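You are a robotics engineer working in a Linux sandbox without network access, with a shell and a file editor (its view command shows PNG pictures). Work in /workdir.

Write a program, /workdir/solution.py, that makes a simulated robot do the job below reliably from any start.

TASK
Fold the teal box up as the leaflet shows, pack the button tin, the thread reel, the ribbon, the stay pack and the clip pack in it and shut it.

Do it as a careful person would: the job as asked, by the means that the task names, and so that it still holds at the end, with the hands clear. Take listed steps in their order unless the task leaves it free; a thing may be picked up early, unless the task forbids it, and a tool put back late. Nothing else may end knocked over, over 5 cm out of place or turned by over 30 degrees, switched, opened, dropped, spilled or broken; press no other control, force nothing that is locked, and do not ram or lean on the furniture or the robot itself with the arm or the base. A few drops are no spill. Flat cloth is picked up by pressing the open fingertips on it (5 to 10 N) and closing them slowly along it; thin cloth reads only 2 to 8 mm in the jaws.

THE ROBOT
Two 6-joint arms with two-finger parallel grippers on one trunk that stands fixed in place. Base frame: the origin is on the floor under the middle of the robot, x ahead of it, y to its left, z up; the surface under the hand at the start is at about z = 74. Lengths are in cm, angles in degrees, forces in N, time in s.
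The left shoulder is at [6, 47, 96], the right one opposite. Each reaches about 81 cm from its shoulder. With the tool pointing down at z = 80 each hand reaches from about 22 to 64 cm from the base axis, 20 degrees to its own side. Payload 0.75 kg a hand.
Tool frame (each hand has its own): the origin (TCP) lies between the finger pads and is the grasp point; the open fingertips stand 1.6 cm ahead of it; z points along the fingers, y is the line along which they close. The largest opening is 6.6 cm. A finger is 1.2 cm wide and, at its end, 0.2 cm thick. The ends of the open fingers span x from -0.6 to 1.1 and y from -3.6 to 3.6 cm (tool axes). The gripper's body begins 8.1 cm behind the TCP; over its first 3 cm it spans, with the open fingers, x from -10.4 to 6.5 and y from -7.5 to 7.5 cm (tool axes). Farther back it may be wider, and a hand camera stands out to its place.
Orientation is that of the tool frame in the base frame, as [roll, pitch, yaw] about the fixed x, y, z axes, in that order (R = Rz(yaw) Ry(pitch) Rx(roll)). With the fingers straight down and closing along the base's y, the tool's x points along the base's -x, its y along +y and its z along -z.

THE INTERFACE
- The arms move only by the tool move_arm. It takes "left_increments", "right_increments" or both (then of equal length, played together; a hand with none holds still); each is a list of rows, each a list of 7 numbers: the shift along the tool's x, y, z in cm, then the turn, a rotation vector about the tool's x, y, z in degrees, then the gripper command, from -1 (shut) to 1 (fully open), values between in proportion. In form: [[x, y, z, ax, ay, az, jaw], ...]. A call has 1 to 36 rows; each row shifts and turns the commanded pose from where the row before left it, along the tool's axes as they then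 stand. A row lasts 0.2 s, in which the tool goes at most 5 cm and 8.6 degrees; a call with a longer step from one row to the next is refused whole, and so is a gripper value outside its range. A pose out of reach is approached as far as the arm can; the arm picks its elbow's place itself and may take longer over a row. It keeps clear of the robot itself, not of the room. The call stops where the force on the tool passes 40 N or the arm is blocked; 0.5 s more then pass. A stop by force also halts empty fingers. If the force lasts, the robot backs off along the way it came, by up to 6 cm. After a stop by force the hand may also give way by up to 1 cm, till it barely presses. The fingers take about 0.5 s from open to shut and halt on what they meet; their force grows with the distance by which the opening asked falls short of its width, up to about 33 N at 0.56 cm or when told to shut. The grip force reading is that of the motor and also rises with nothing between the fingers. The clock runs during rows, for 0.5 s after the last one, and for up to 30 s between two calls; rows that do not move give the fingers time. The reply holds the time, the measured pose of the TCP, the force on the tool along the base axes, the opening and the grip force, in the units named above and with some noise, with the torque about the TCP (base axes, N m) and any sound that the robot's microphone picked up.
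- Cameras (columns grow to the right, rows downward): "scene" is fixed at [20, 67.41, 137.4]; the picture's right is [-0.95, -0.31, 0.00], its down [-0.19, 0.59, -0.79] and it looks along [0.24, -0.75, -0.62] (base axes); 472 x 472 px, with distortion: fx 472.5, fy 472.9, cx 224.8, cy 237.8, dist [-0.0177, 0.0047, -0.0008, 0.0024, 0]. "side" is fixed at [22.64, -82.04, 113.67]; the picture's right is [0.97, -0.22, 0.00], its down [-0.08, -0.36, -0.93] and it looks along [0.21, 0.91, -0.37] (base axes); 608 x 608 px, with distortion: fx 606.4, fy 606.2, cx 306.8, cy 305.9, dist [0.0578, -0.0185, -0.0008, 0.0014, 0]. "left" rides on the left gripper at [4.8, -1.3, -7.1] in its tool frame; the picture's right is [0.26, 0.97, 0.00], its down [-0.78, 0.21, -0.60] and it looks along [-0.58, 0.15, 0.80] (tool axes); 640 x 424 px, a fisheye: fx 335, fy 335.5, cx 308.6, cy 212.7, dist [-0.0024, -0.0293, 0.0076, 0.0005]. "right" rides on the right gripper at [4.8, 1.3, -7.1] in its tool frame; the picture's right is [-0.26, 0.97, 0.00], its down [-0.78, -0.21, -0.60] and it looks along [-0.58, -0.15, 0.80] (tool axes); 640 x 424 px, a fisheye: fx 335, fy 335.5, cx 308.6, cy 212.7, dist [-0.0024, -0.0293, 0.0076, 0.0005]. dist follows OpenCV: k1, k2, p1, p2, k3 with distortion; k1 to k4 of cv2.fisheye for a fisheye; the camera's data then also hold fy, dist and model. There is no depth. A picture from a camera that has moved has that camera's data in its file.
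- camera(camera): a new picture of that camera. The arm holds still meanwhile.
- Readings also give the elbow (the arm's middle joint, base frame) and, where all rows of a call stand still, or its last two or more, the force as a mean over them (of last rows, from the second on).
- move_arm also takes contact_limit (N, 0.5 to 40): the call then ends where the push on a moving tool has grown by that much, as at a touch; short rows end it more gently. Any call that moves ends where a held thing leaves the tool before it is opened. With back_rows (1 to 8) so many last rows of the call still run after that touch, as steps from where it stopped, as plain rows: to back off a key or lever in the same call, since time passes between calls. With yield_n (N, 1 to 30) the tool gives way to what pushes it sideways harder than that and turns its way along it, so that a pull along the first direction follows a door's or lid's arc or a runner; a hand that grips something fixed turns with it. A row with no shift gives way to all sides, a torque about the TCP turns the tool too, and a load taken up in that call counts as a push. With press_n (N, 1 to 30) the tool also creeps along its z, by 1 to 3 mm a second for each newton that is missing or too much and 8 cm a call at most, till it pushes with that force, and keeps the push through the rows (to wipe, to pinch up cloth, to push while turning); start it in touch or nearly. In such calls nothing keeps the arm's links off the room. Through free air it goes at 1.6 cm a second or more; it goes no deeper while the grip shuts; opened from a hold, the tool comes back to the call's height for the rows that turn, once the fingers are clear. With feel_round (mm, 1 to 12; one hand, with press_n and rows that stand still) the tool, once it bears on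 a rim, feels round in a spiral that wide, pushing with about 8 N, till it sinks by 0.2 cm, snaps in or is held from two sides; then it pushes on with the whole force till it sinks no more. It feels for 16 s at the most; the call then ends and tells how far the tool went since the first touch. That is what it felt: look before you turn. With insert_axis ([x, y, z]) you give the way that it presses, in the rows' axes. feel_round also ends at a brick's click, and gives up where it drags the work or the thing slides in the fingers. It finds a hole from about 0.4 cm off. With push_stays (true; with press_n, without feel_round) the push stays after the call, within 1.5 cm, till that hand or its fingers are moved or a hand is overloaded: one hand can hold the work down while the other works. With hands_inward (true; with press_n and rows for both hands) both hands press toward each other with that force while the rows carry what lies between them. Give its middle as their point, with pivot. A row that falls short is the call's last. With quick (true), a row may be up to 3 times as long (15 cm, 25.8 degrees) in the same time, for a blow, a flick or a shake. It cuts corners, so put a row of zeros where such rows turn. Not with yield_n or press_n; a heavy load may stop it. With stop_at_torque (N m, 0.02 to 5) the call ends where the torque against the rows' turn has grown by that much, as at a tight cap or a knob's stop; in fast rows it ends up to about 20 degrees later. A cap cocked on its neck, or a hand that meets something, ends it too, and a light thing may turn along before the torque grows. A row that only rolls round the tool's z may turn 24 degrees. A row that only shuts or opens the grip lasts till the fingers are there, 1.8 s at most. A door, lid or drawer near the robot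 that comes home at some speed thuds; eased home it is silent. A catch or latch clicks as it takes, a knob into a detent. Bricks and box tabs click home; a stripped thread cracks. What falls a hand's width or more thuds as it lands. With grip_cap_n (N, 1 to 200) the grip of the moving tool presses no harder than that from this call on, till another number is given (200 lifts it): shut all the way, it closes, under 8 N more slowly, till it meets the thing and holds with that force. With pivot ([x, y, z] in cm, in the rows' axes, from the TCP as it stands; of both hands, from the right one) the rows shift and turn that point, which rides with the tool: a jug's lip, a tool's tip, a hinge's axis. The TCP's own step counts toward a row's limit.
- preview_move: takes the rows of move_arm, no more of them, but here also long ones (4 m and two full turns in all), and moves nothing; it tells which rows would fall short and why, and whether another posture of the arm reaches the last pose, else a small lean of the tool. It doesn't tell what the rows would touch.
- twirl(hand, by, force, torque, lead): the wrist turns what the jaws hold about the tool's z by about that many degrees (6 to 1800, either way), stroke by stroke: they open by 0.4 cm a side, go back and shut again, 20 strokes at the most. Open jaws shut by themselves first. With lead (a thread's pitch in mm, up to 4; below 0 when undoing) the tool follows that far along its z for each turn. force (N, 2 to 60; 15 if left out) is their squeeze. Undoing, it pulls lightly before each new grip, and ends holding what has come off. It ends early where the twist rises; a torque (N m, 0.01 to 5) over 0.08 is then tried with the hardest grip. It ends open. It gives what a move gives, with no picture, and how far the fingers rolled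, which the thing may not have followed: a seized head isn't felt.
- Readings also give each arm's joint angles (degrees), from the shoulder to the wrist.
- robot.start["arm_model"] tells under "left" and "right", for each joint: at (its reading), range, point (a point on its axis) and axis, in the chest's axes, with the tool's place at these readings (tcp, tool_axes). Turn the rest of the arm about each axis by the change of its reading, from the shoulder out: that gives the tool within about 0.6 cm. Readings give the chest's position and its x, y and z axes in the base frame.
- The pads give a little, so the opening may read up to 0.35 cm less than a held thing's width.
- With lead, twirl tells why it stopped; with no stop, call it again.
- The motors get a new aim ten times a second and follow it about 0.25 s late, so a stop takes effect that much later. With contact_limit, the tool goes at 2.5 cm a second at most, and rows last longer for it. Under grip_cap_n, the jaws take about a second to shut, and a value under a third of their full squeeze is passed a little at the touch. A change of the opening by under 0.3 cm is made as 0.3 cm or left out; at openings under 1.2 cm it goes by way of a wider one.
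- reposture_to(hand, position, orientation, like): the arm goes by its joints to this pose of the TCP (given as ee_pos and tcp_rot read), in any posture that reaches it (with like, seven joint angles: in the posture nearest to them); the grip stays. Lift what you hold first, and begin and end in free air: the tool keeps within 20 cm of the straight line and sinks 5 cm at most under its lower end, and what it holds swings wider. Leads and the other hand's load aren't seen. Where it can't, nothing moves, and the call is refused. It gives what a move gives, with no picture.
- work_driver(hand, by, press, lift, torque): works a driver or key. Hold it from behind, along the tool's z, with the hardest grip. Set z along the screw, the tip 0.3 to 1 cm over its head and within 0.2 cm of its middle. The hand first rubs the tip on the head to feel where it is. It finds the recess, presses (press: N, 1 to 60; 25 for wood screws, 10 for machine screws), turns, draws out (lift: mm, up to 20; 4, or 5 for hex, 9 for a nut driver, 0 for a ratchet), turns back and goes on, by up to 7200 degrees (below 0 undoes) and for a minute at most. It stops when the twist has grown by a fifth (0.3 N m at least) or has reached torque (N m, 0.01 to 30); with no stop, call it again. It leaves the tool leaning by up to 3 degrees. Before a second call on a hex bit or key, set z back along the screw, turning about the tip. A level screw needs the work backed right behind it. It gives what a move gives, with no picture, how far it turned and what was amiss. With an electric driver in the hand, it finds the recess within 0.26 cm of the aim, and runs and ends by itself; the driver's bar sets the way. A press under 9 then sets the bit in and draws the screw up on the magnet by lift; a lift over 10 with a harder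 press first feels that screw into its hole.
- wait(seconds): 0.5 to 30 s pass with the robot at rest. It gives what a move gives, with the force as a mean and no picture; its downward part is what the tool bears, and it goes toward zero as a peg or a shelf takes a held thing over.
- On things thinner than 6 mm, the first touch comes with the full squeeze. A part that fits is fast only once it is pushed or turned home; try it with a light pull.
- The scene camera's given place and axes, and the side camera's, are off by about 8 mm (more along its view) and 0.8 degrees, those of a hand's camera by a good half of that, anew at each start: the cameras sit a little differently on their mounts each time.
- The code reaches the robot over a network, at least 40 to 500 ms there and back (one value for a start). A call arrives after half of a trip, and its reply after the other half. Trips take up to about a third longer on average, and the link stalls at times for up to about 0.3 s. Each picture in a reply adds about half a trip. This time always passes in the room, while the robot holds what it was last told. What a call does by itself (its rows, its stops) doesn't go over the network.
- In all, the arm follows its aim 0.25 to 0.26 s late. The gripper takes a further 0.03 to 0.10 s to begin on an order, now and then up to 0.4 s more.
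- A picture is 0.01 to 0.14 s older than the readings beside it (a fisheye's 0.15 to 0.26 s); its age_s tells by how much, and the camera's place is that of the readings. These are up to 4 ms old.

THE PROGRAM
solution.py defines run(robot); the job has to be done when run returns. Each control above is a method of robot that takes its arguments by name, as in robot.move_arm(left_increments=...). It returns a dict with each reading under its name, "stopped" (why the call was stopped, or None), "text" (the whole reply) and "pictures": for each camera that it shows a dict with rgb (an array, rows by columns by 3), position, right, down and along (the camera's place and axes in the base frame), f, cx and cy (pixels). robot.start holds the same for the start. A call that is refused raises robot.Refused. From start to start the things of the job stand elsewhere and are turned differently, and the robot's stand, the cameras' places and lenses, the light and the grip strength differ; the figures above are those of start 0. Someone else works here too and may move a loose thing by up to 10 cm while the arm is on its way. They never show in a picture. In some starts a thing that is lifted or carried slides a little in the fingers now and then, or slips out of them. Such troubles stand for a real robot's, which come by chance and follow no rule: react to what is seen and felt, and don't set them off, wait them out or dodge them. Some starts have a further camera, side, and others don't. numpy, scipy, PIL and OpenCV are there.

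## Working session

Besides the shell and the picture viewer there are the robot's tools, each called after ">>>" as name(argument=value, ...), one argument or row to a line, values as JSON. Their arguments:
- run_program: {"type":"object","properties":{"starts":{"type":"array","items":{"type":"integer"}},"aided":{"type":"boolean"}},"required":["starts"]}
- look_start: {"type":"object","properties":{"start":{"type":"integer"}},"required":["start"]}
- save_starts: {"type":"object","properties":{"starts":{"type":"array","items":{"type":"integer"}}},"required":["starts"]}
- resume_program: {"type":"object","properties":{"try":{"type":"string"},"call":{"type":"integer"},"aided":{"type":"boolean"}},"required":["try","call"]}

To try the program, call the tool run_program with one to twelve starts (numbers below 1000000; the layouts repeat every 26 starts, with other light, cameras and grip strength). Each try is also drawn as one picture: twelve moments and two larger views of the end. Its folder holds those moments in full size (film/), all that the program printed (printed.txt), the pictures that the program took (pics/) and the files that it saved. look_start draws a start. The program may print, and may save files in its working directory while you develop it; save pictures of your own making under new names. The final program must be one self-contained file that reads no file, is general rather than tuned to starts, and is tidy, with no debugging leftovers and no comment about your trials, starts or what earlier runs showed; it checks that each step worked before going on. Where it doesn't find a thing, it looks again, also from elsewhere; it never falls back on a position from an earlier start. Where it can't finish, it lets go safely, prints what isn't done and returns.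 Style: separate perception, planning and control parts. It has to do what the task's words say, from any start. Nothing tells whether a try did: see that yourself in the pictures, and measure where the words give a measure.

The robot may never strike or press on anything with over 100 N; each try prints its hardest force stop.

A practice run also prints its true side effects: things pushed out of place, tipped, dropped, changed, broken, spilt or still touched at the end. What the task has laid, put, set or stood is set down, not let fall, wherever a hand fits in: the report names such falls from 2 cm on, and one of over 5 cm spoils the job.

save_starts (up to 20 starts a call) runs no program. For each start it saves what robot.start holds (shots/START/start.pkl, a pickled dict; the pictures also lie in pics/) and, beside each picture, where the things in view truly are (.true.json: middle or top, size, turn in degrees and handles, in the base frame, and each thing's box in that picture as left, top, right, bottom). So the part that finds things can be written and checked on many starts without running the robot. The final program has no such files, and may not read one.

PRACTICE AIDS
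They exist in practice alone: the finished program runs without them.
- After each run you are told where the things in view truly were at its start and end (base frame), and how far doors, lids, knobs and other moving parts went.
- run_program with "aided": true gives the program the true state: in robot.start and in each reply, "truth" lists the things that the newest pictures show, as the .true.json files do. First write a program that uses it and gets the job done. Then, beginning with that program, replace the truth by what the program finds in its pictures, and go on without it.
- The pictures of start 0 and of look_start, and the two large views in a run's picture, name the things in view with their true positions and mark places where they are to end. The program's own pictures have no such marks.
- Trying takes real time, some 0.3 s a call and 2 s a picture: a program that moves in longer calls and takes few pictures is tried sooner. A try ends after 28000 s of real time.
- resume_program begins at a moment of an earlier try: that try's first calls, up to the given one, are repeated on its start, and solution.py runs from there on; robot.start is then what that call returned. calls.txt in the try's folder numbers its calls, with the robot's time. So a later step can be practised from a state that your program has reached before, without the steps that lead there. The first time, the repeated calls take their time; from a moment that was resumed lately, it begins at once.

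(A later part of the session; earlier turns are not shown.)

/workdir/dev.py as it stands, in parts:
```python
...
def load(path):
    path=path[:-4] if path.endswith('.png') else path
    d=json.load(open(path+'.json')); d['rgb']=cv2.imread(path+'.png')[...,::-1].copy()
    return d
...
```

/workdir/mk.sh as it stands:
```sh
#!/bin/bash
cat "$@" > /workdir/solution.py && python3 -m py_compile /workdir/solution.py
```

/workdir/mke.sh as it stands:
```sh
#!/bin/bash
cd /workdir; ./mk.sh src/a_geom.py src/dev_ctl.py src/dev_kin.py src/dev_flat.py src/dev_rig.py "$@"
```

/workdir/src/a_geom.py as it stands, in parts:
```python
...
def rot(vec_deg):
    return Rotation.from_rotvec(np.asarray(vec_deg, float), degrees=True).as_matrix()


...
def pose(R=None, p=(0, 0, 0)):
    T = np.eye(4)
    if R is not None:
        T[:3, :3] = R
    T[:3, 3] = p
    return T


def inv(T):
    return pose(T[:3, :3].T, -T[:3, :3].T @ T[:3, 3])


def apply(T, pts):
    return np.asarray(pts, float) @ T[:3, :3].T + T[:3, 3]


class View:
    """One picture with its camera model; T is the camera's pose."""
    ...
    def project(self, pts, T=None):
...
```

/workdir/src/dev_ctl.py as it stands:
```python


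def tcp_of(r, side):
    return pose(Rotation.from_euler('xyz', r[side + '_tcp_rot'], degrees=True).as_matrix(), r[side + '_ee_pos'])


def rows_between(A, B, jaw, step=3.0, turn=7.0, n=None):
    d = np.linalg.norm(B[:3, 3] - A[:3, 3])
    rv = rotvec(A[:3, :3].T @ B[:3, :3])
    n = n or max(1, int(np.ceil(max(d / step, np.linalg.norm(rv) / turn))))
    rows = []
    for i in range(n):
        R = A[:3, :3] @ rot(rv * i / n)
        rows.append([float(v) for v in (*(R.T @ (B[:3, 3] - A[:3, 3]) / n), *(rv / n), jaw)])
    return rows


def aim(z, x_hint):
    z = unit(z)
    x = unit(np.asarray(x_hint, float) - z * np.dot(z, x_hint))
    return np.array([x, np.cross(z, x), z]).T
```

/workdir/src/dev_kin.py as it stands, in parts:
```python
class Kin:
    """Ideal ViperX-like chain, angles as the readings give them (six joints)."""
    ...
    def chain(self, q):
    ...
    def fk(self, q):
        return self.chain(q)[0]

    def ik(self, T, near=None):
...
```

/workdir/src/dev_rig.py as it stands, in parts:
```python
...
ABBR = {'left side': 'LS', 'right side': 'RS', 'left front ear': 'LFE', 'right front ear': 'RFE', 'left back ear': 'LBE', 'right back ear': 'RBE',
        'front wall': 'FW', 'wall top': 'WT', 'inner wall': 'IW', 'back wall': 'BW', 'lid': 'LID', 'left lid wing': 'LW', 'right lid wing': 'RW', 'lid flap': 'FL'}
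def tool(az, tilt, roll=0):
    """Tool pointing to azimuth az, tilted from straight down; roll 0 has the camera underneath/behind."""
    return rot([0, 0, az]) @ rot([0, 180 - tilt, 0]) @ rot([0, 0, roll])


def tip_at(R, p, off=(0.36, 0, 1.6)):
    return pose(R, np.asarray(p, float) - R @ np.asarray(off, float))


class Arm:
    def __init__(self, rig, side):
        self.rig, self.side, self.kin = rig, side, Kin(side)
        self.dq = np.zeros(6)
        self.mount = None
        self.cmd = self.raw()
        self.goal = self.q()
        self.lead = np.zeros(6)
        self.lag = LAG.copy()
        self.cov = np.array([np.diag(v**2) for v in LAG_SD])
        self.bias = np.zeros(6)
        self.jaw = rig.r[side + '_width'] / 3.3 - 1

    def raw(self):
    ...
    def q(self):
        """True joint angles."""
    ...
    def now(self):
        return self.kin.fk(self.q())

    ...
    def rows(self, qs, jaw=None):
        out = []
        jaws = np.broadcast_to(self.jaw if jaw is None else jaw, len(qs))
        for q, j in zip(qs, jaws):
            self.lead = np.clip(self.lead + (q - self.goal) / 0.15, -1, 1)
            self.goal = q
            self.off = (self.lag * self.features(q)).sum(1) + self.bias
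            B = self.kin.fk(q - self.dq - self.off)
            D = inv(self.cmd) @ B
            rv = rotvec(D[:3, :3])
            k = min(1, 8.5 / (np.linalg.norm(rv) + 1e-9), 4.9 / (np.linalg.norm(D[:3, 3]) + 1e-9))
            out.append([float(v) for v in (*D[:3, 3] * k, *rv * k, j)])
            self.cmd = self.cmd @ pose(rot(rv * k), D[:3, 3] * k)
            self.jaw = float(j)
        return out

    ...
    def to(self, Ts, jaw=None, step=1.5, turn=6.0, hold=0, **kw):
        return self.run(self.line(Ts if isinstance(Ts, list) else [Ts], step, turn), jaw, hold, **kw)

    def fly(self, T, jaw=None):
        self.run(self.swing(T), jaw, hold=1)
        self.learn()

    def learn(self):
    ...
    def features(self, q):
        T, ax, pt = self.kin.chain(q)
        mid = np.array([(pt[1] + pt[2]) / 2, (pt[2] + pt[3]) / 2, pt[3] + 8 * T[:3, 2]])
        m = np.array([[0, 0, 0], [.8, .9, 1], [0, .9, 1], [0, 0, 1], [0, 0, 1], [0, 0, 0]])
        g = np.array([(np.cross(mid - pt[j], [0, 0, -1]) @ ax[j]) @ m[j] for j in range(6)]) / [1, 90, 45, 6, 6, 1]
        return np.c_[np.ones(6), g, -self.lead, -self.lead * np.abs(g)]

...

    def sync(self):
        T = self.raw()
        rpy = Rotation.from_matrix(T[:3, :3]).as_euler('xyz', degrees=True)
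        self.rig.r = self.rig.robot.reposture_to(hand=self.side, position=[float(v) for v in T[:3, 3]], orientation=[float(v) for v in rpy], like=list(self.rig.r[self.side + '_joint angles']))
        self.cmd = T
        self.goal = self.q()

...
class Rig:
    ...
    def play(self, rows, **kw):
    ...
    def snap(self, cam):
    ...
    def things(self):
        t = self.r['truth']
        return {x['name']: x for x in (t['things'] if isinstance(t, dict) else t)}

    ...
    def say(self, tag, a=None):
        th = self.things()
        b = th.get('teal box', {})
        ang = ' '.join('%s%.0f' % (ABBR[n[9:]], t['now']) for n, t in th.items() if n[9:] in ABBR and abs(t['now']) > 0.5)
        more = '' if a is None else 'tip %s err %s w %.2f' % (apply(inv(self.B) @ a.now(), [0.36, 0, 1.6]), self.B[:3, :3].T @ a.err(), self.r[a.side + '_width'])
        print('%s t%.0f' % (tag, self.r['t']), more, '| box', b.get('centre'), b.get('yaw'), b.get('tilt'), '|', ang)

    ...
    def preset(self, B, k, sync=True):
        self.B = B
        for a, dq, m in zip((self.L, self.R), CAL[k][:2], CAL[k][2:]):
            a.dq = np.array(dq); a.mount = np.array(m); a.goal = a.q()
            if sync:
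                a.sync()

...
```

```bash
cd /workdir; python3 - <<'EOF'
from dev import *
exec(open('src/dev_kin.py').read())
for run,lo,hi in (('007',34,63),('008',12,36)):
  L=pickle.load(open(glob.glob(f'runs/{run}_start1/log.pkl')[0],'rb'))
  for e in L:
    if e[0]=='move' and lo<e[7]<hi:
        K=Kin(e[1]);qc=K.ik(e[6],e[2]);T,ax,pt=K.chain(e[3]);tip=apply(T,[.36,0,1.6])
        J=np.cross(ax,(tip-pt)/100)
        print(e[1],e[7],'e',e[3]-e[2],'Jz',J[:,2],'Jy',J[:,1])
EOF
```

```text
right 34.8 e [ 0.09  0.09  0.02 -0.1   0.2  -0.08] Jz [ 0.   -0.7  -0.41  0.02 -0.13 -0.  ] Jy [ 0.34 -0.18 -0.26  0.04 -0.09  0.  ]
right 35.8 e [ 0.12 -0.08 -0.37 -0.2   0.05  0.1 ] Jz [ 0.   -0.7  -0.41  0.02 -0.13 -0.  ] Jy [ 0.34 -0.18 -0.26  0.04 -0.09  0.  ]
right 36.7 e [ 0.1  -0.38 -0.47 -0.18 -0.19  0.21] Jz [ 0.   -0.71 -0.41  0.02 -0.13 -0.  ] Jy [ 0.34 -0.18 -0.26  0.04 -0.09  0.  ]
right 37.7 e [ 0.13 -0.77 -0.39  0.01 -0.45 -0.  ] Jz [ 0.   -0.71 -0.41  0.02 -0.14 -0.  ] Jy [ 0.34 -0.18 -0.26  0.04 -0.08  0.  ]
right 38.6 e [ 0.12 -0.99 -0.68 -0.26 -0.56  0.32] Jz [ 0.   -0.71 -0.42  0.02 -0.14 -0.  ] Jy [ 0.35 -0.18 -0.25  0.04 -0.08  0.  ]
left 48.3 e [-0.03  0.18 -0.02 -0.12 -0.07  0.01] Jz [-0.   -0.34 -0.16  0.09  0.11 -0.  ] Jy [-0.35 -0.01 -0.03 -0.09 -0.11  0.  ]
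left 50.3 e [-0.13  0.03  0.07  0.1  -0.05 -0.22] Jz [-0.   -0.34 -0.14  0.08  0.12 -0.  ] Jy [-0.35 -0.01 -0.03 -0.08 -0.12  0.  ]
left 51.4 e [-0.14  0.02  0.06  0.19 -0.09 -0.24] Jz [-0.   -0.34 -0.13  0.07  0.12 -0.  ] Jy [-0.35 -0.01 -0.03 -0.07 -0.12  0.  ]
left 52.5 e [-0.25 -0.28  0.01 -0.07  0.12  0.26] Jz [-0.   -0.34 -0.13  0.07  0.12 -0.  ] Jy [-0.35 -0.01 -0.03 -0.07 -0.12  0.  ]
left 53.5 e [-0.33 -0.82  0.06 -0.36  0.39  1.06] Jz [-0.   -0.34 -0.13  0.07  0.12 -0.  ] Jy [-0.35 -0.01 -0.03 -0.07 -0.12  0.  ]
left 55.2 e [-1.91 -0.82  0.05 -1.03  0.86  1.79] Jz [-0.   -0.34 -0.13  0.07  0.12 -0.  ] Jy [-0.35 -0.01 -0.03 -0.07 -0.12  0.  ]
left 56.6 e [-3.37 -1.1   0.49 -1.26  0.69  2.03] Jz [-0.   -0.34 -0.13  0.07  0.12 -0.  ] Jy [-0.35 -0.01 -0.03 -0.07 -0.13  0.  ]
left 57.7 e [-4.01 -1.16  0.48 -1.46  0.71  2.46] Jz [-0.   -0.35 -0.14  0.07  0.12 -0.  ] Jy [-0.35 -0.01 -0.03 -0.07 -0.13  0.  ]
left 58.9 e [-4.25 -1.23  0.47 -1.2   0.36  2.06] Jz [-0.   -0.35 -0.14  0.07  0.12 -0.  ] Jy [-0.36 -0.01 -0.02 -0.06 -0.13  0.  ]
left 60.0 e [-4.66 -1.25  0.49 -1.08  0.31  1.8 ] Jz [-0.   -0.35 -0.14  0.07  0.12 -0.  ] Jy [-0.36 -0.01 -0.02 -0.06 -0.13  0.  ]
left 61.0 e [-4.89 -1.27  0.46 -1.    0.13  1.57] Jz [-0.   -0.35 -0.15  0.07  0.12 -0.  ] Jy [-0.36 -0.01 -0.01 -0.06 -0.13  0.  ]
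left 61.9 e [-5.36 -1.26  0.49 -1.01  0.16  1.54] Jz [-0.   -0.36 -0.15  0.07  0.12 -0.  ] Jy [-0.36 -0.01 -0.01 -0.06 -0.13  0.  ]
right 13.1 e [ 0.13 -0.91 -0.12 -0.25 -0.45  0.22] Jz [ 0.   -0.71 -0.41  0.02 -0.13 -0.  ] Jy [ 0.34 -0.18 -0.25  0.05 -0.12  0.  ]
left 22.8 e [ 0.14  0.19 -0.07  0.55 -0.05 -0.49] Jz [-0.   -0.34 -0.17  0.09  0.11 -0.  ] Jy [-0.35 -0.01 -0.02 -0.09 -0.11  0.  ]
left 25.0 e [ 0.06  0.05 -0.09 -0.07  0.   -0.29] Jz [-0.   -0.34 -0.14  0.07  0.12 -0.  ] Jy [-0.35 -0.01 -0.02 -0.08 -0.12  0.  ]
left 26.2 e [ 0.01  0.06 -0.01  0.27 -0.2  -0.6 ] Jz [-0.   -0.34 -0.14  0.07  0.12 -0.  ] Jy [-0.35 -0.01 -0.01 -0.07 -0.12  0.  ]
left 27.3 e [-0.04  0.09 -0.1   0.13 -0.15  0.01] Jz [-0.   -0.35 -0.14  0.07  0.12 -0.  ] Jy [-0.35 -0.   -0.01 -0.07 -0.12  0.  ]
left 28.6 e [-0.81  0.12 -0.13 -0.06 -0.09  0.14] Jz [-0.   -0.35 -0.14  0.07  0.12 -0.  ] Jy [-0.35 -0.   -0.01 -0.07 -0.12  0.  ]
left 29.9 e [-1.44  0.12 -0.17 -0.25 -0.03  0.18] Jz [-0.   -0.35 -0.14  0.07  0.12 -0.  ] Jy [-0.35 -0.   -0.01 -0.07 -0.12  0.  ]
left 31.0 e [-1.99  0.13 -0.2  -0.3  -0.11  0.13] Jz [-0.   -0.35 -0.14  0.07  0.12 -0.  ] Jy [-0.35 -0.   -0.01 -0.07 -0.12  0.  ]
left 32.2 e [-1.86  0.14  0.05 -0.36 -0.47 -0.37] Jz [-0.   -0.35 -0.14  0.07  0.12 -0.  ] Jy [-0.35 -0.   -0.01 -0.07 -0.12  0.  ]
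left 33.3 e [-1.99  0.3   0.13 -0.34 -0.53 -0.2 ] Jz [-0.   -0.35 -0.15  0.07  0.12 -0.  ] Jy [-0.35 -0.   -0.01 -0.07 -0.12  0.  ]
left 34.5 e [ 0.19  0.23  0.05 -0.02 -0.19 -0.02] Jz [-0.   -0.35 -0.15  0.08  0.12 -0.  ] Jy [-0.35  0.01  0.01 -0.08 -0.11  0.  ]
left 35.8 e [ 0.23  0.41 -0.    0.06 -0.19 -0.11] Jz [-0.   -0.35 -0.16  0.08  0.12 -0.  ] Jy [-0.35  0.01  0.02 -0.08 -0.11  0.  ]
```

```bash
cd /workdir; python3 - <<'EOF'
from dev import *
v=View(load('shots/0/pics/000_side.png'))
im=v.rgb[...,::-1].copy();im=(255*(im/255.)**0.6).astype(np.uint8)
def draw(im,v,pts,col):
    px=v.project(np.array(pts,float)); cv2.polylines(im,[np.round(px*8).astype(np.int32)],False,col,1,cv2.LINE_AA,3)
out=[]
for f in ('shots/0/pics/000_side.png','shots/9/pics/000_scene.png'):
    v=View(load(f));im=(255*(v.rgb[...,::-1]/255.)**0.6).astype(np.uint8).copy()
    for x,z,c in ((13,83.3,(0,0,255)),(16,83.3,(0,255,0)),(22,74,(255,0,0))):
        draw(im,v,[(x,y,z) for y in np.linspace(-50,60,30)],c)
    out.append(cv2.resize(im,(700,700)))
cv2.imwrite('v/a.png',np.hstack(out))
EOF
```

```text
(no output)
```

View /workdir/v/a.png

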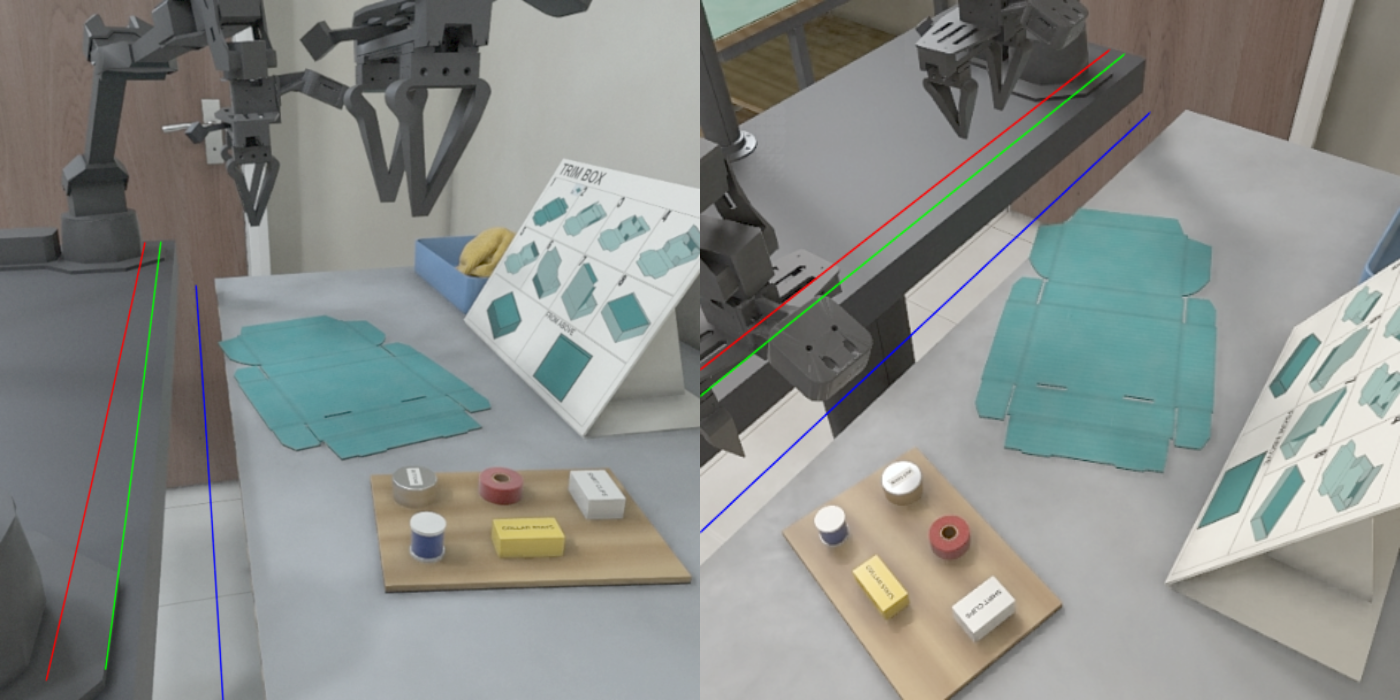

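```bash
cd /workdir; python3 - <<'EOF'
s=open('src/dev_rig.py').read()
s=s.replace("'%s%.0f' % (ABBR","'%s%.1f' % (ABBR").replace("abs(t['now']) > 0.5","abs(t['now']) > 0.25")
s=s.replace("B = self.kin.fk(q - self.dq - self.off)","""T, ax, pt = self.kin.chain(q)
            self.push = np.degrees(np.cross(ax, (apply(T, [0.36, 0, 1.6]) - pt) / 100) @ self.force / KP)
            self.lead = np.clip(self.lead, -1, 1)
            B = self.kin.fk(q - self.dq - self.off + self.push)""")
s=s.replace("        self.bias = np.zeros(6)\n","        self.bias = np.zeros(6)\n        self.force = np.zeros(3)\n")
s=s.replace("CAL = ","KP = np.array([43, 265, 227, 40, 70, 30.])\nCAL = ")
s=s.replace("    def sync(self):","""    def press(self, F, n=2):
        rows, F0 = [], self.force.copy()
        for i in range(1, n + 1):
            self.force = F0 + (np.asarray(F, float) - F0) * i / n
            rows += self.rows([self.goal])
        return self.rig.play({self.side: rows})

    def sync(self):""")
open('src/dev_rig.py','w').write(s)
EOF
cat > exp/e5.py <<'EOF'

def work(g):
    L, R = g.L, g.R
    B = pose(rot([0, 0, -2.07]), [39.86, 4.31, 74])
    g.preset(B, 1)
    at = lambda Rm, p, off=(0.36, 0, 1.6): B @ tip_at(Rm, p, off)
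    L.fly(pose(tool(-50, 25, 0), [36, 30, 92]))
    Rr = tool(70, 40, 0)
    R.fly(at(Rr, (0, 9.5, 5)), -1)
    R.to([at(Rr, (0, 9.5, 0.75))], step=0.7); g.say('R touch', R)
    R.press([0, 0, -8]); g.say('R down', R)
    for tilt, jaw, h in ((0, 1, 0.1), (20, 1, 0.15), (58, 1, 0.25), (-15, 0, 0.1), (25, -1, 0.15)):
        Rl = tool(-90, tilt, 90)
        off = (0.36, -1.65 * (1 + jaw), 1.6) if (Rl @ [0, -1, 0])[1] > 0 else (0.36, 1.65 * (1 + jaw), 1.6)
        if tilt <= 0:
            Rl = rot([0, 0, 0]) @ tool(-90, tilt, 90)
        def say(t):
            th = g.things(); print('  ', t, apply(inv(B) @ L.now(), off), [th.get('teal box ' + k, {}).get('now') for k in ('lid', 'lid flap')], th['teal box']['centre'], g.r['left_width'])
        print('tilt', tilt, 'jaw', jaw)
        if tilt <= 0:
            continue
        L.fly(at(Rl, (0, 31.2, 4), off), jaw)
        L.to(at(Rl, (0, 31.2, 0.8), off), step=0.7); L.learn()
        L.to([at(Rl, (0, 30.8, h), off), at(Rl, (0, 29.2, h), off)], step=0.3); say('push')
        for z in (0.3, 0.6, 1.0, 2, 4):
            L.to(at(Rl, (0, 29.2 - z * z / 35, h + z), off), step=0.3); say('z %.1f' % z)
        L.to(at(Rl, (0, 32, 4), off)); say('back')
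EOF
./mke.sh exp/e5.py
```

```text
(no output)
```

>>> run_program(
  starts=[1],
  aided=true,
)

```text
start 1: the program ran to its end; ended at 66 s after 34 calls; force stops 0; side effects: trim box back is still touched; picture: runs/009_start1/film.png
truly, at the start (base frame, cm): teal box middle [39.9, 4.3, 74.1], turned -2.0 degrees; button tin middle [37.5, -25.6, 75.9], turned -111.0 degrees; teal box inside top [39.9, 4.5, 74.3], turned -2.0 degrees; thread reel middle [34.4, -33.7, 76.3], turned -111.0 degrees; ribbon middle [45.5, -28.7, 75.7], turned -111.0 degrees; stay pack middle [42.6, -36.6, 75.8], turned -21.0 degrees; clip pack middle [52.6, -33.8, 75.9], turned -111.0 degrees; teal box left front ear middle [27.6, -5.4, 74.1], turned to -0.0 degrees (shut 90.0, open 0.0); teal box left side middle [28.0, 4.7, 74.1], turned to 0.0 degrees (shut 90.0, open 0.0); teal box front wall middle [39.5, -5.6, 74.1], turned to -0.0 degrees (shut 90.0, open 0.0); teal box wall top middle [39.4, -8.2, 74.1], turned to -0.0 degrees (shut 90.0, open 0.0); teal box inner wall middle [39.3, -10.7, 74.1], turned to 0.0 degrees (shut 90.0, open 0.0); teal box left back ear middle [28.3, 14.6, 74.1], turned to 0.0 degrees (shut 90.0, open 0.0); trim board middle [44.0, -32.6, 74.4], turned -111.0 degrees; teal box back wall middle [40.2, 14.2, 74.1], turned to -0.0 degrees (shut 90.0, open 0.0); teal box right front ear middle [51.4, -6.3, 74.1], turned to -0.0 degrees (shut 90.0, open 0.0)
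truly, at the end (base frame, cm): teal box middle [39.9, 4.3, 74.1], turned -2.0 degrees; button tin middle [37.5, -25.6, 75.9], turned -111.0 degrees; teal box inside top [39.9, 4.4, 74.3], turned -2.0 degrees; thread reel middle [34.4, -33.7, 76.3], turned -111.0 degrees; ribbon middle [45.5, -28.7, 75.7], turned -111.0 degrees; stay pack middle [42.6, -36.6, 75.8], turned -21.0 degrees; clip pack middle [52.6, -33.8, 75.9], turned -111.0 degrees; teal box back wall middle [40.3, 14.2, 74.1], turned to -0.0 degrees (shut 90.0, open 0.0); teal box lid flap middle [41.0, 32.5, 74.2], turned to 1.2 degrees (shut 90.0, open 0.0); teal box lid middle [40.6, 23.6, 74.2], turned to 0.2 degrees (shut 90.0, open 0.0); teal box left back ear middle [28.4, 14.6, 74.2], turned to 0.0 degrees (shut 90.0, open 0.0); teal box right back ear middle [52.2, 13.7, 74.2], turned to 0.0 degrees (shut 90.0, open 0.0); teal box left side middle [28.0, 4.7, 74.2], turned to 0.0 degrees (shut 90.0, open 0.0); teal box right side middle [51.8, 3.8, 74.2], turned to 0.0 degrees (shut 90.0, open 0.0); teal box left lid wing middle [29.7, 24.3, 74.2], turned to 0.0 degrees (shut 90.0, open 0.0); teal box right lid wing middle [51.5, 23.5, 74.2], turned to 0.0 degrees (shut 90.0, open 0.0)
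truly, parts that move: teal box left front ear turns from 90 (shut) to 0 (open) degrees: -0 at the start, -0 to -0 on the way, -0 at the end; teal box left side turns from 90 (shut) to 0 (open) degrees: 0 at the start, 0 to 0 on the way, 0 at the end; teal box front wall turns from 90 (shut) to 0 (open) degrees: -0 at the start, -0 to -0 on the way, -0 at the end; teal box wall top turns from 90 (shut) to 0 (open) degrees: -0 at the start, -0 to -0 on the way, -0 at the end; teal box inner wall turns from 90 (shut) to 0 (open) degrees: 0 at the start, 0 to 0 on the way, 0 at the end; teal box left back ear turns from 90 (shut) to 0 (open) degrees: 0 at the start, 0 to 0 on the way, 0 at the end; teal box back wall turns from 90 (shut) to 0 (open) degrees: -0 at the start, -0 to -0 on the way, -0 at the end; teal box right front ear turns from 90 (shut) to 0 (open) degrees: -0 at the start, -0 to -0 on the way, -0 at the end
R touch t13 tip [0.05 9.54 0.8 ] err [0.05 0.04 0.06] w 0.00 | box [39.9, 4.3, 74.2] -2.0 0 | 
R down t14 tip [0.09 9.63 0.78] err [0.08 0.13 0.03] w 0.00 | box [39.9, 4.3, 74.1] -2.0 0 | 
tilt 0 jaw 1
tilt 20 jaw 1
   push [ 0.03 30.08  0.12] [0.0, -0.0] [39.9, 4.3, 74.1] 6.6
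   z 0.3 [ 0.04 30.08  0.13] [0.1, -0.0] [39.9, 4.3, 74.1] 6.6
   z 0.6 [ 0.03 30.07  0.42] [0.9, -0.0] [39.9, 4.3, 74.1] 6.6
   z 1.0 [ 0.03 30.05  0.87] [2.4, -0.0] [39.9, 4.3, 74.1] 6.6
   z 2.0 [ 0.04 30.01  1.72] [5.1, 0.0] [39.9, 4.3, 74.1] 6.6
   z 4.0 [ 0.01 29.73  3.75] [11.3, 1.7] [39.9, 4.3, 74.1] 6.6
   back [-0.03 32.05  3.69] [0.2, 1.2] [39.9, 4.3, 74.1] 6.6
tilt 58 jaw 1
   push [ 0.39 30.1   0.22] [0.0, 1.2] [39.9, 4.3, 74.1] 6.57
   z 0.3 [ 0.26 30.08  0.31] [0.1, 1.2] [39.9, 4.3, 74.1] 6.6
   z 0.6 [ 0.16 29.99  0.62] [0.1, 1.2] [39.9, 4.3, 74.1] 6.6
   z 1.0 [-0.08 29.2   1.02] [0.0, 1.2] [39.9, 4.3, 74.1] 6.6
   z 2.0 [-0.09 29.1   2.02] [0.0, 1.2] [39.9, 4.3, 74.1] 6.6
   z 4.0 [-0.07 28.76  4.04] [0.0, 1.2] [39.9, 4.3, 74.1] 6.6
   back [-0.14 32.    4.06] [0.0, 1.2] [39.9, 4.3, 74.1] 6.6
tilt -15 jaw 0
tilt 25 jaw -1
   push [-0.17 30.67  0.06] [0.0, 1.2] [39.9, 4.3, 74.1] 0.0
   z 0.3 [-0.05 30.18  0.08] [0.0, 0.9] [39.9, 4.3, 74.2] 0.0
   z 0.6 [-0.05 30.16  0.35] [0.8, 0.9] [39.9, 4.3, 74.2] 0.0
   z 1.0 [-0.06 30.17  0.72] [2.0, 0.9] [39.9, 4.3, 74.2] 0.0
   z 2.0 [-0.01 30.11  1.76] [5.3, 0.9] [39.9, 4.3, 74.1] 0.0
   z 4.0 [-0.34 28.82  3.77] [0.2, 1.2] [39.9, 4.3, 74.1] 0.0
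   back [-0.04 32.09  3.89] [0.2, 1.2] [39.9, 4.3, 74.1] 0.0
```

```bash
cd /workdir; cat > exp/e6.py <<'EOF'

def work(g):
    L, R = g.L, g.R
    B = pose(rot([0, 0, -2.07]), [39.86, 4.31, 74])
    g.preset(B, 1)
    at = lambda Rm, p, off=(0.36, 0, 1.6): B @ tip_at(Rm, p, off)
    L.fly(pose(tool(-50, 10, 50), [30, 16, 88]))
    Rr = tool(70, 40, 0)
    R.fly(at(Rr, (-3, -5, 5)), -1)
    R.to([at(Rr, (-3, -5, 0.78))], step=0.7)
    R.press([0, 0, -10]); g.say('R down', R)
    # pad faces +x, tool leans along -y
    Rl = rot([0, -8, 0]) @ tool(-90, 12, 0)
    off = (-0.13, -3.3, 1.6) if (Rl @ [0, -1, 0])[0] < 0 else (-0.13, 3.3, 1.6)
    print(Rl, off)
    off = (0.85, off[1], 1.6)
    def say(t):
        th = g.things(); p = apply(inv(B) @ L.now(), off); d = p - [-9.65, 0, 0.15]
        print('  ', t, p, 'r %.2f a %.1f' % (np.hypot(d[0], d[2]), np.degrees(np.arctan2(d[2], -d[0]))), [th.get('teal box ' + k, {}).get('now') for k in ('left side', 'left front ear')], th['teal box']['centre'], th['teal box']['tilt'], g.r['left_width'], L.q() - L.goal - L.push)
    y = 5
    L.fly(at(Rl, (-15, y, 4), off), 1)
    L.to(at(Rl, (-15, y, 0.7), off), step=0.7); L.learn(); say('above')
    L.to([at(Rl, (-14.7, y, 0.06), off), at(Rl, (-14.2, y, 0.06), off)], step=0.3); say('near')
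    L.press(B[:3, :3] @ [4, 0, 0]); say('push')
    for a in (5, 10, 15, 20, 25, 30, 35, 40, 50, 60, 70):
        c, s = np.cos(np.radians(a)), np.sin(np.radians(a))
        L.force = B[:3, :3] @ (4 * np.array([c, 0, -s]) + min(1, a / 20) * np.array([s, 0, c]))
        L.to(at(Rl, (-9.65 - 4.5 * c, y, 0.1 + 4.5 * s), off), step=0.3); say('a %.1f' % a)
    g.snap('left')
    L.force *= 0
    L.to(at(Rl, (-15, y, 6), off)); say('back')
    g.r = g.robot.wait(seconds=3); say('later')
EOF
./mke.sh exp/e6.py
```

```text
(no output)
```

>>> run_program(
  starts=[1],
  aided=true,
)

```text
start 1: the program ran to its end; ended at 40 s after 24 calls; force stops 0; side effects: trim box is still touched; picture: runs/010_start1/film.png
truly, at the start (base frame, cm): teal box middle [39.9, 4.3, 74.1], turned -2.0 degrees; button tin middle [37.5, -25.6, 75.9], turned -111.0 degrees; teal box inside top [39.9, 4.5, 74.3], turned -2.0 degrees; thread reel middle [34.4, -33.7, 76.3], turned -111.0 degrees; ribbon middle [45.5, -28.7, 75.7], turned -111.0 degrees; stay pack middle [42.6, -36.6, 75.8], turned -21.0 degrees; clip pack middle [52.6, -33.8, 75.9], turned -111.0 degrees; teal box left front ear middle [27.6, -5.4, 74.1], turned to -0.0 degrees (shut 90.0, open 0.0); teal box left side middle [28.0, 4.7, 74.1], turned to 0.0 degrees (shut 90.0, open 0.0); teal box front wall middle [39.5, -5.6, 74.1], turned to -0.0 degrees (shut 90.0, open 0.0); teal box wall top middle [39.4, -8.2, 74.1], turned to -0.0 degrees (shut 90.0, open 0.0); teal box inner wall middle [39.3, -10.7, 74.1], turned to 0.0 degrees (shut 90.0, open 0.0); teal box left back ear middle [28.3, 14.6, 74.1], turned to 0.0 degrees (shut 90.0, open 0.0); trim board middle [44.0, -32.6,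 74.4], turned -111.0 degrees; teal box back wall middle [40.2, 14.2, 74.1], turned to -0.0 degrees (shut 90.0, open 0.0); teal box right front ear middle [51.4, -6.3, 74.1], turned to -0.0 degrees (shut 90.0, open 0.0)
truly, at the end (base frame, cm): teal box middle [40.1, 4.2, 74.1], turned -4.0 degrees; button tin middle [37.5, -25.6, 75.9], turned -111.0 degrees; teal box inside top [40.2, 4.4, 74.3], turned -4.0 degrees; thread reel middle [34.4, -33.7, 76.3], turned -111.0 degrees; ribbon middle [45.5, -28.7, 75.7], turned -111.0 degrees; stay pack middle [42.6, -36.6, 75.8], turned -21.0 degrees; clip pack middle [52.6, -33.8, 75.9], turned -111.0 degrees; teal box front wall middle [39.5, -5.7, 74.2], turned to 0.0 degrees (shut 90.0, open 0.0); teal box wall top middle [39.3, -8.3, 74.2], turned to -0.0 degrees (shut 90.0, open 0.0); teal box left side middle [28.3, 5.0, 74.1], turned to 0.0 degrees (shut 90.0, open 0.0); teal box left front ear middle [27.6, -5.2, 74.2], turned to 0.0 degrees (shut 90.0, open 0.0); teal box left back ear middle [28.9, 14.8, 74.2], turned to 0.0 degrees (shut 90.0, open 0.0); teal box inner wall middle [39.2, -10.8, 74.2], turned to -0.0 degrees (shut 90.0, open 0.0); teal box back wall middle [40.8, 14.1, 74.1], turned to -0.0 degrees (shut 90.0, open 0.0); teal box right front ear middle [51.4, -6.7, 74.2], turned to 0.0 degrees (shut 90.0, open 0.0); teal box right side middle [52.0, 3.4, 74.2], turned to 0.0 degrees (shut 90.0, open 0.0)
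truly, parts that move: teal box left front ear turns from 90 (shut) to 0 (open) degrees: -0 at the start, -0 to -0 on the way, 0 at the end; teal box left side turns from 90 (shut) to 0 (open) degrees: 0 at the start, 0 to 0 on the way, 0 at the end; teal box front wall turns from 90 (shut) to 0 (open) degrees: -0 at the start, -0 to -0 on the way, 0 at the end; teal box wall top turns from 90 (shut) to 0 (open) degrees: -0 at the start, -0 to -0 on the way, -0 at the end; teal box inner wall turns from 90 (shut) to 0 (open) degrees: 0 at the start, 0 to 0 on the way, -0 at the end; teal box left back ear turns from 90 (shut) to 0 (open) degrees: 0 at the start, 0 to 0 on the way, 0 at the end; teal box back wall turns from 90 (shut) to 0 (open) degrees: -0 at the start, -0 to -0 on the way, -0 at the end; teal box right front ear turns from 90 (shut) to 0 (open) degrees: -0 at the start, -0 to -0 on the way, 0 at the end
R down t15 tip [-3.03 -5.03  0.72] err [-0.03 -0.03 -0.05] w 0.00 | box [39.9, 4.3, 74.1] -2.0 0 | 
[[ 0.03  0.99  0.14]
 [ 0.98  0.   -0.21]
 [-0.21  0.14 -0.97]] (-0.13, -3.3, 1.6)
   above [-14.91   4.72   0.88] r 5.31 a 7.9 [0.0, 0.0] [39.9, 4.3, 74.1] 0 6.6 [ 0.06 -0.17 -0.08  0.06 -0.4   0.25]
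   near [-14.75   5.12   0.02] r 5.11 a -1.5 [0.0, 0.0] [39.9, 4.3, 74.1] 0 6.6 [ 0.4  -0.15  0.39  0.69  0.35 -0.63]
   push [-13.88   5.5    0.03] r 4.23 a -1.7 [0.0, 0.0] [40.0, 4.3, 74.1] 0 6.6 [ 1.17  0.03  0.43  0.84  0.73 -0.81]
   a 5.0 [-13.65   5.61   0.18] r 4.00 a 0.5 [0.0, 0.0] [40.1, 4.2, 74.1] 0 6.6 [ 1.06  0.44  0.34  0.2   0.49 -0.29]
   a 10.0 [-12.64   5.87   0.85] r 3.07 a 13.1 [-0.0, 0.0] [40.1, 4.2, 74.1] 0 6.6 [-0.17  0.17  0.1   0.07  0.46 -0.31]
   a 15.0 [-12.66   5.86   1.2 ] r 3.19 a 19.3 [-0.0, 0.0] [40.1, 4.2, 74.1] 0 6.6 [-0.04  0.14  0.22  0.13  0.34 -0.35]
   a 20.0 [-12.61   5.9    1.44] r 3.23 a 23.6 [-0.0, 0.0] [40.1, 4.2, 74.1] 0 6.6 [ 0.02  0.25  0.36  0.18  0.1  -0.35]
   a 25.0 [-12.42   5.88   1.82] r 3.24 a 31.1 [-0.0, 0.0] [40.1, 4.2, 74.1] 0 6.6 [-0.03  0.26  0.19  0.19  0.22 -0.39]
   a 30.0 [-12.35   5.9    2.06] r 3.31 a 35.2 [-0.0, 0.0] [40.1, 4.2, 74.1] 0 6.6 [ 0.05  0.28  0.36  0.16 -0.05 -0.21]
   a 35.0 [-12.19   5.97   2.34] r 3.35 a 40.8 [-0.0, 0.0] [40.1, 4.2, 74.1] 0 6.6 [-0.01  0.21  0.53  0.16 -0.23 -0.25]
   a 40.0 [-11.99   5.95   2.63] r 3.41 a 46.6 [0.0, 0.0] [40.1, 4.2, 74.1] 0 6.6 [ 0.03  0.32  0.23  0.    0.15 -0.16]
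   a 50.0 [-11.62   5.89   3.09] r 3.54 a 56.1 [0.0, 0.0] [40.1, 4.2, 74.1] 0 6.6 [ 0.12  0.29  0.34 -0.14 -0.14  0.19]
   a 60.0 [-11.17   6.     3.45] r 3.64 a 65.3 [0.0, 0.0] [40.1, 4.2, 74.1] 0 6.6 [ 0.04  0.19  0.51 -0.3  -0.13  0.28]
   a 70.0 [-10.67   5.82   3.94] r 3.92 a 74.9 [0.0, 0.0] [40.1, 4.2, 74.1] 0 6.6 [ 0.01 -0.01  0.32  0.08  0.08 -0.01]
   back [-14.99   4.97   5.85] r 7.81 a 46.9 [0.0, 0.0] [40.1, 4.2, 74.1] 0 6.6 [-0.06  0.33 -0.22  0.23  0.1  -0.2 ]
   later [-15.     5.01   5.82] r 7.80 a 46.7 [0.0, 0.0] [40.1, 4.2, 74.1] 0 6.6 [-0.05  0.35 -0.19  0.15  0.11 -0.17]
```

```bash
cd /workdir && ls -la . src exp runs | head -100
```

```text
.:
total 108
drwxr-xr-x 10 agent agent  4096 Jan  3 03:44 .
drwxr-xr-x 22 root  root   4096 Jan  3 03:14 ..
drwxr-xr-x  2 agent agent  4096 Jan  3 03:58 __pycache__
-rw-r--r--  1 agent agent  1261 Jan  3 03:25 dev.py
drwxr-xr-x  2 agent agent  4096 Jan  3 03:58 exp
-rwxr-xr-x  1 agent agent    90 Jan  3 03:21 mk.sh
-rwxr-xr-x  1 agent agent   113 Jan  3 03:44 mke.sh
-rwxr-xr-x  1 agent agent   917 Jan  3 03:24 mont.py
drwxr-xr-x  2 agent agent  4096 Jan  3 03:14 pics
drwxr-xr-x 10 agent agent  4096 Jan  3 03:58 runs
drwxr-xr-x 28 agent agent  4096 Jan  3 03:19 shots
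-rw-r--r--  1 agent agent 23242 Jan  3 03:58 solution.py
drwxr-xr-x  2 agent agent  4096 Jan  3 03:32 src
drwxr-xr-x  3 agent agent  4096 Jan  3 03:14 start0
-rw-r--r--  1 agent agent   668 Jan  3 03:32 t_cal.py
-rw-r--r--  1 agent agent  1417 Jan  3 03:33 t_cal2.py
-rw-r--r--  1 agent agent  3061 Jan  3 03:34 t_fing.py
-rw-r--r--  1 agent agent  2909 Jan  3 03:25 t_outline.py
-rw-r--r--  1 agent agent  1580 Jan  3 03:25 t_outline2.py
-rw-r--r--  1 agent agent  1721 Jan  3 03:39 t_outline3.py
drwxr-xr-x  2 agent agent  4096 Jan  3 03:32 v

exp:
total 32
drwxr-xr-x  2 agent agent 4096 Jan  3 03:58 .
drwxr-xr-x 10 agent agent 4096 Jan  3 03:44 ..
-rw-r--r--  1 agent agent 1225 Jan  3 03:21 e1.py
-rw-r--r--  1 agent agent 1220 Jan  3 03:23 e2.py
-rw-r--r--  1 agent agent  948 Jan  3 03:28 e3.py
-rw-r--r--  1 agent agent  839 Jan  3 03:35 e4.py
-rw-r--r--  1 agent agent 1381 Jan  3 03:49 e5.py
-rw-r--r--  1 agent agent 1668 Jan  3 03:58 e6.py

runs:
total 40
drwxr-xr-x 10 agent agent 4096 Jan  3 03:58 .
drwxr-xr-x 10 agent agent 4096 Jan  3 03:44 ..
drwxr-xr-x  4 agent agent 4096 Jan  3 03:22 003_start0
drwxr-xr-x  4 agent agent 4096 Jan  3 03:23 004_start0
drwxr-xr-x  4 agent agent 4096 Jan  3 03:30 005_start1
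drwxr-xr-x  4 agent agent 4096 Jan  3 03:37 006_start1
drwxr-xr-x  4 agent agent 4096 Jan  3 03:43 007_start1
drwxr-xr-x  4 agent agent 4096 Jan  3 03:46 008_start1
drwxr-xr-x  4 agent agent 4096 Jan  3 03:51 009_start1
drwxr-xr-x  4 agent agent 4096 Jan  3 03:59 010_start1

src:
total 40
drwxr-xr-x  2 agent agent  4096 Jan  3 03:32 .
drwxr-xr-x 10 agent agent  4096 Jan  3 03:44 ..
-rw-r--r--  1 agent agent  2683 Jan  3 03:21 a_geom.py
-rw-r--r--  1 agent agent   691 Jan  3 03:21 dev_ctl.py
-rw-r--r--  1 agent agent  4936 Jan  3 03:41 dev_flat.py
-rw-r--r--  1 agent agent  2053 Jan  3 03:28 dev_kin.py
-rw-r--r--  1 agent agent 11211 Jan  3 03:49 dev_rig.py
```

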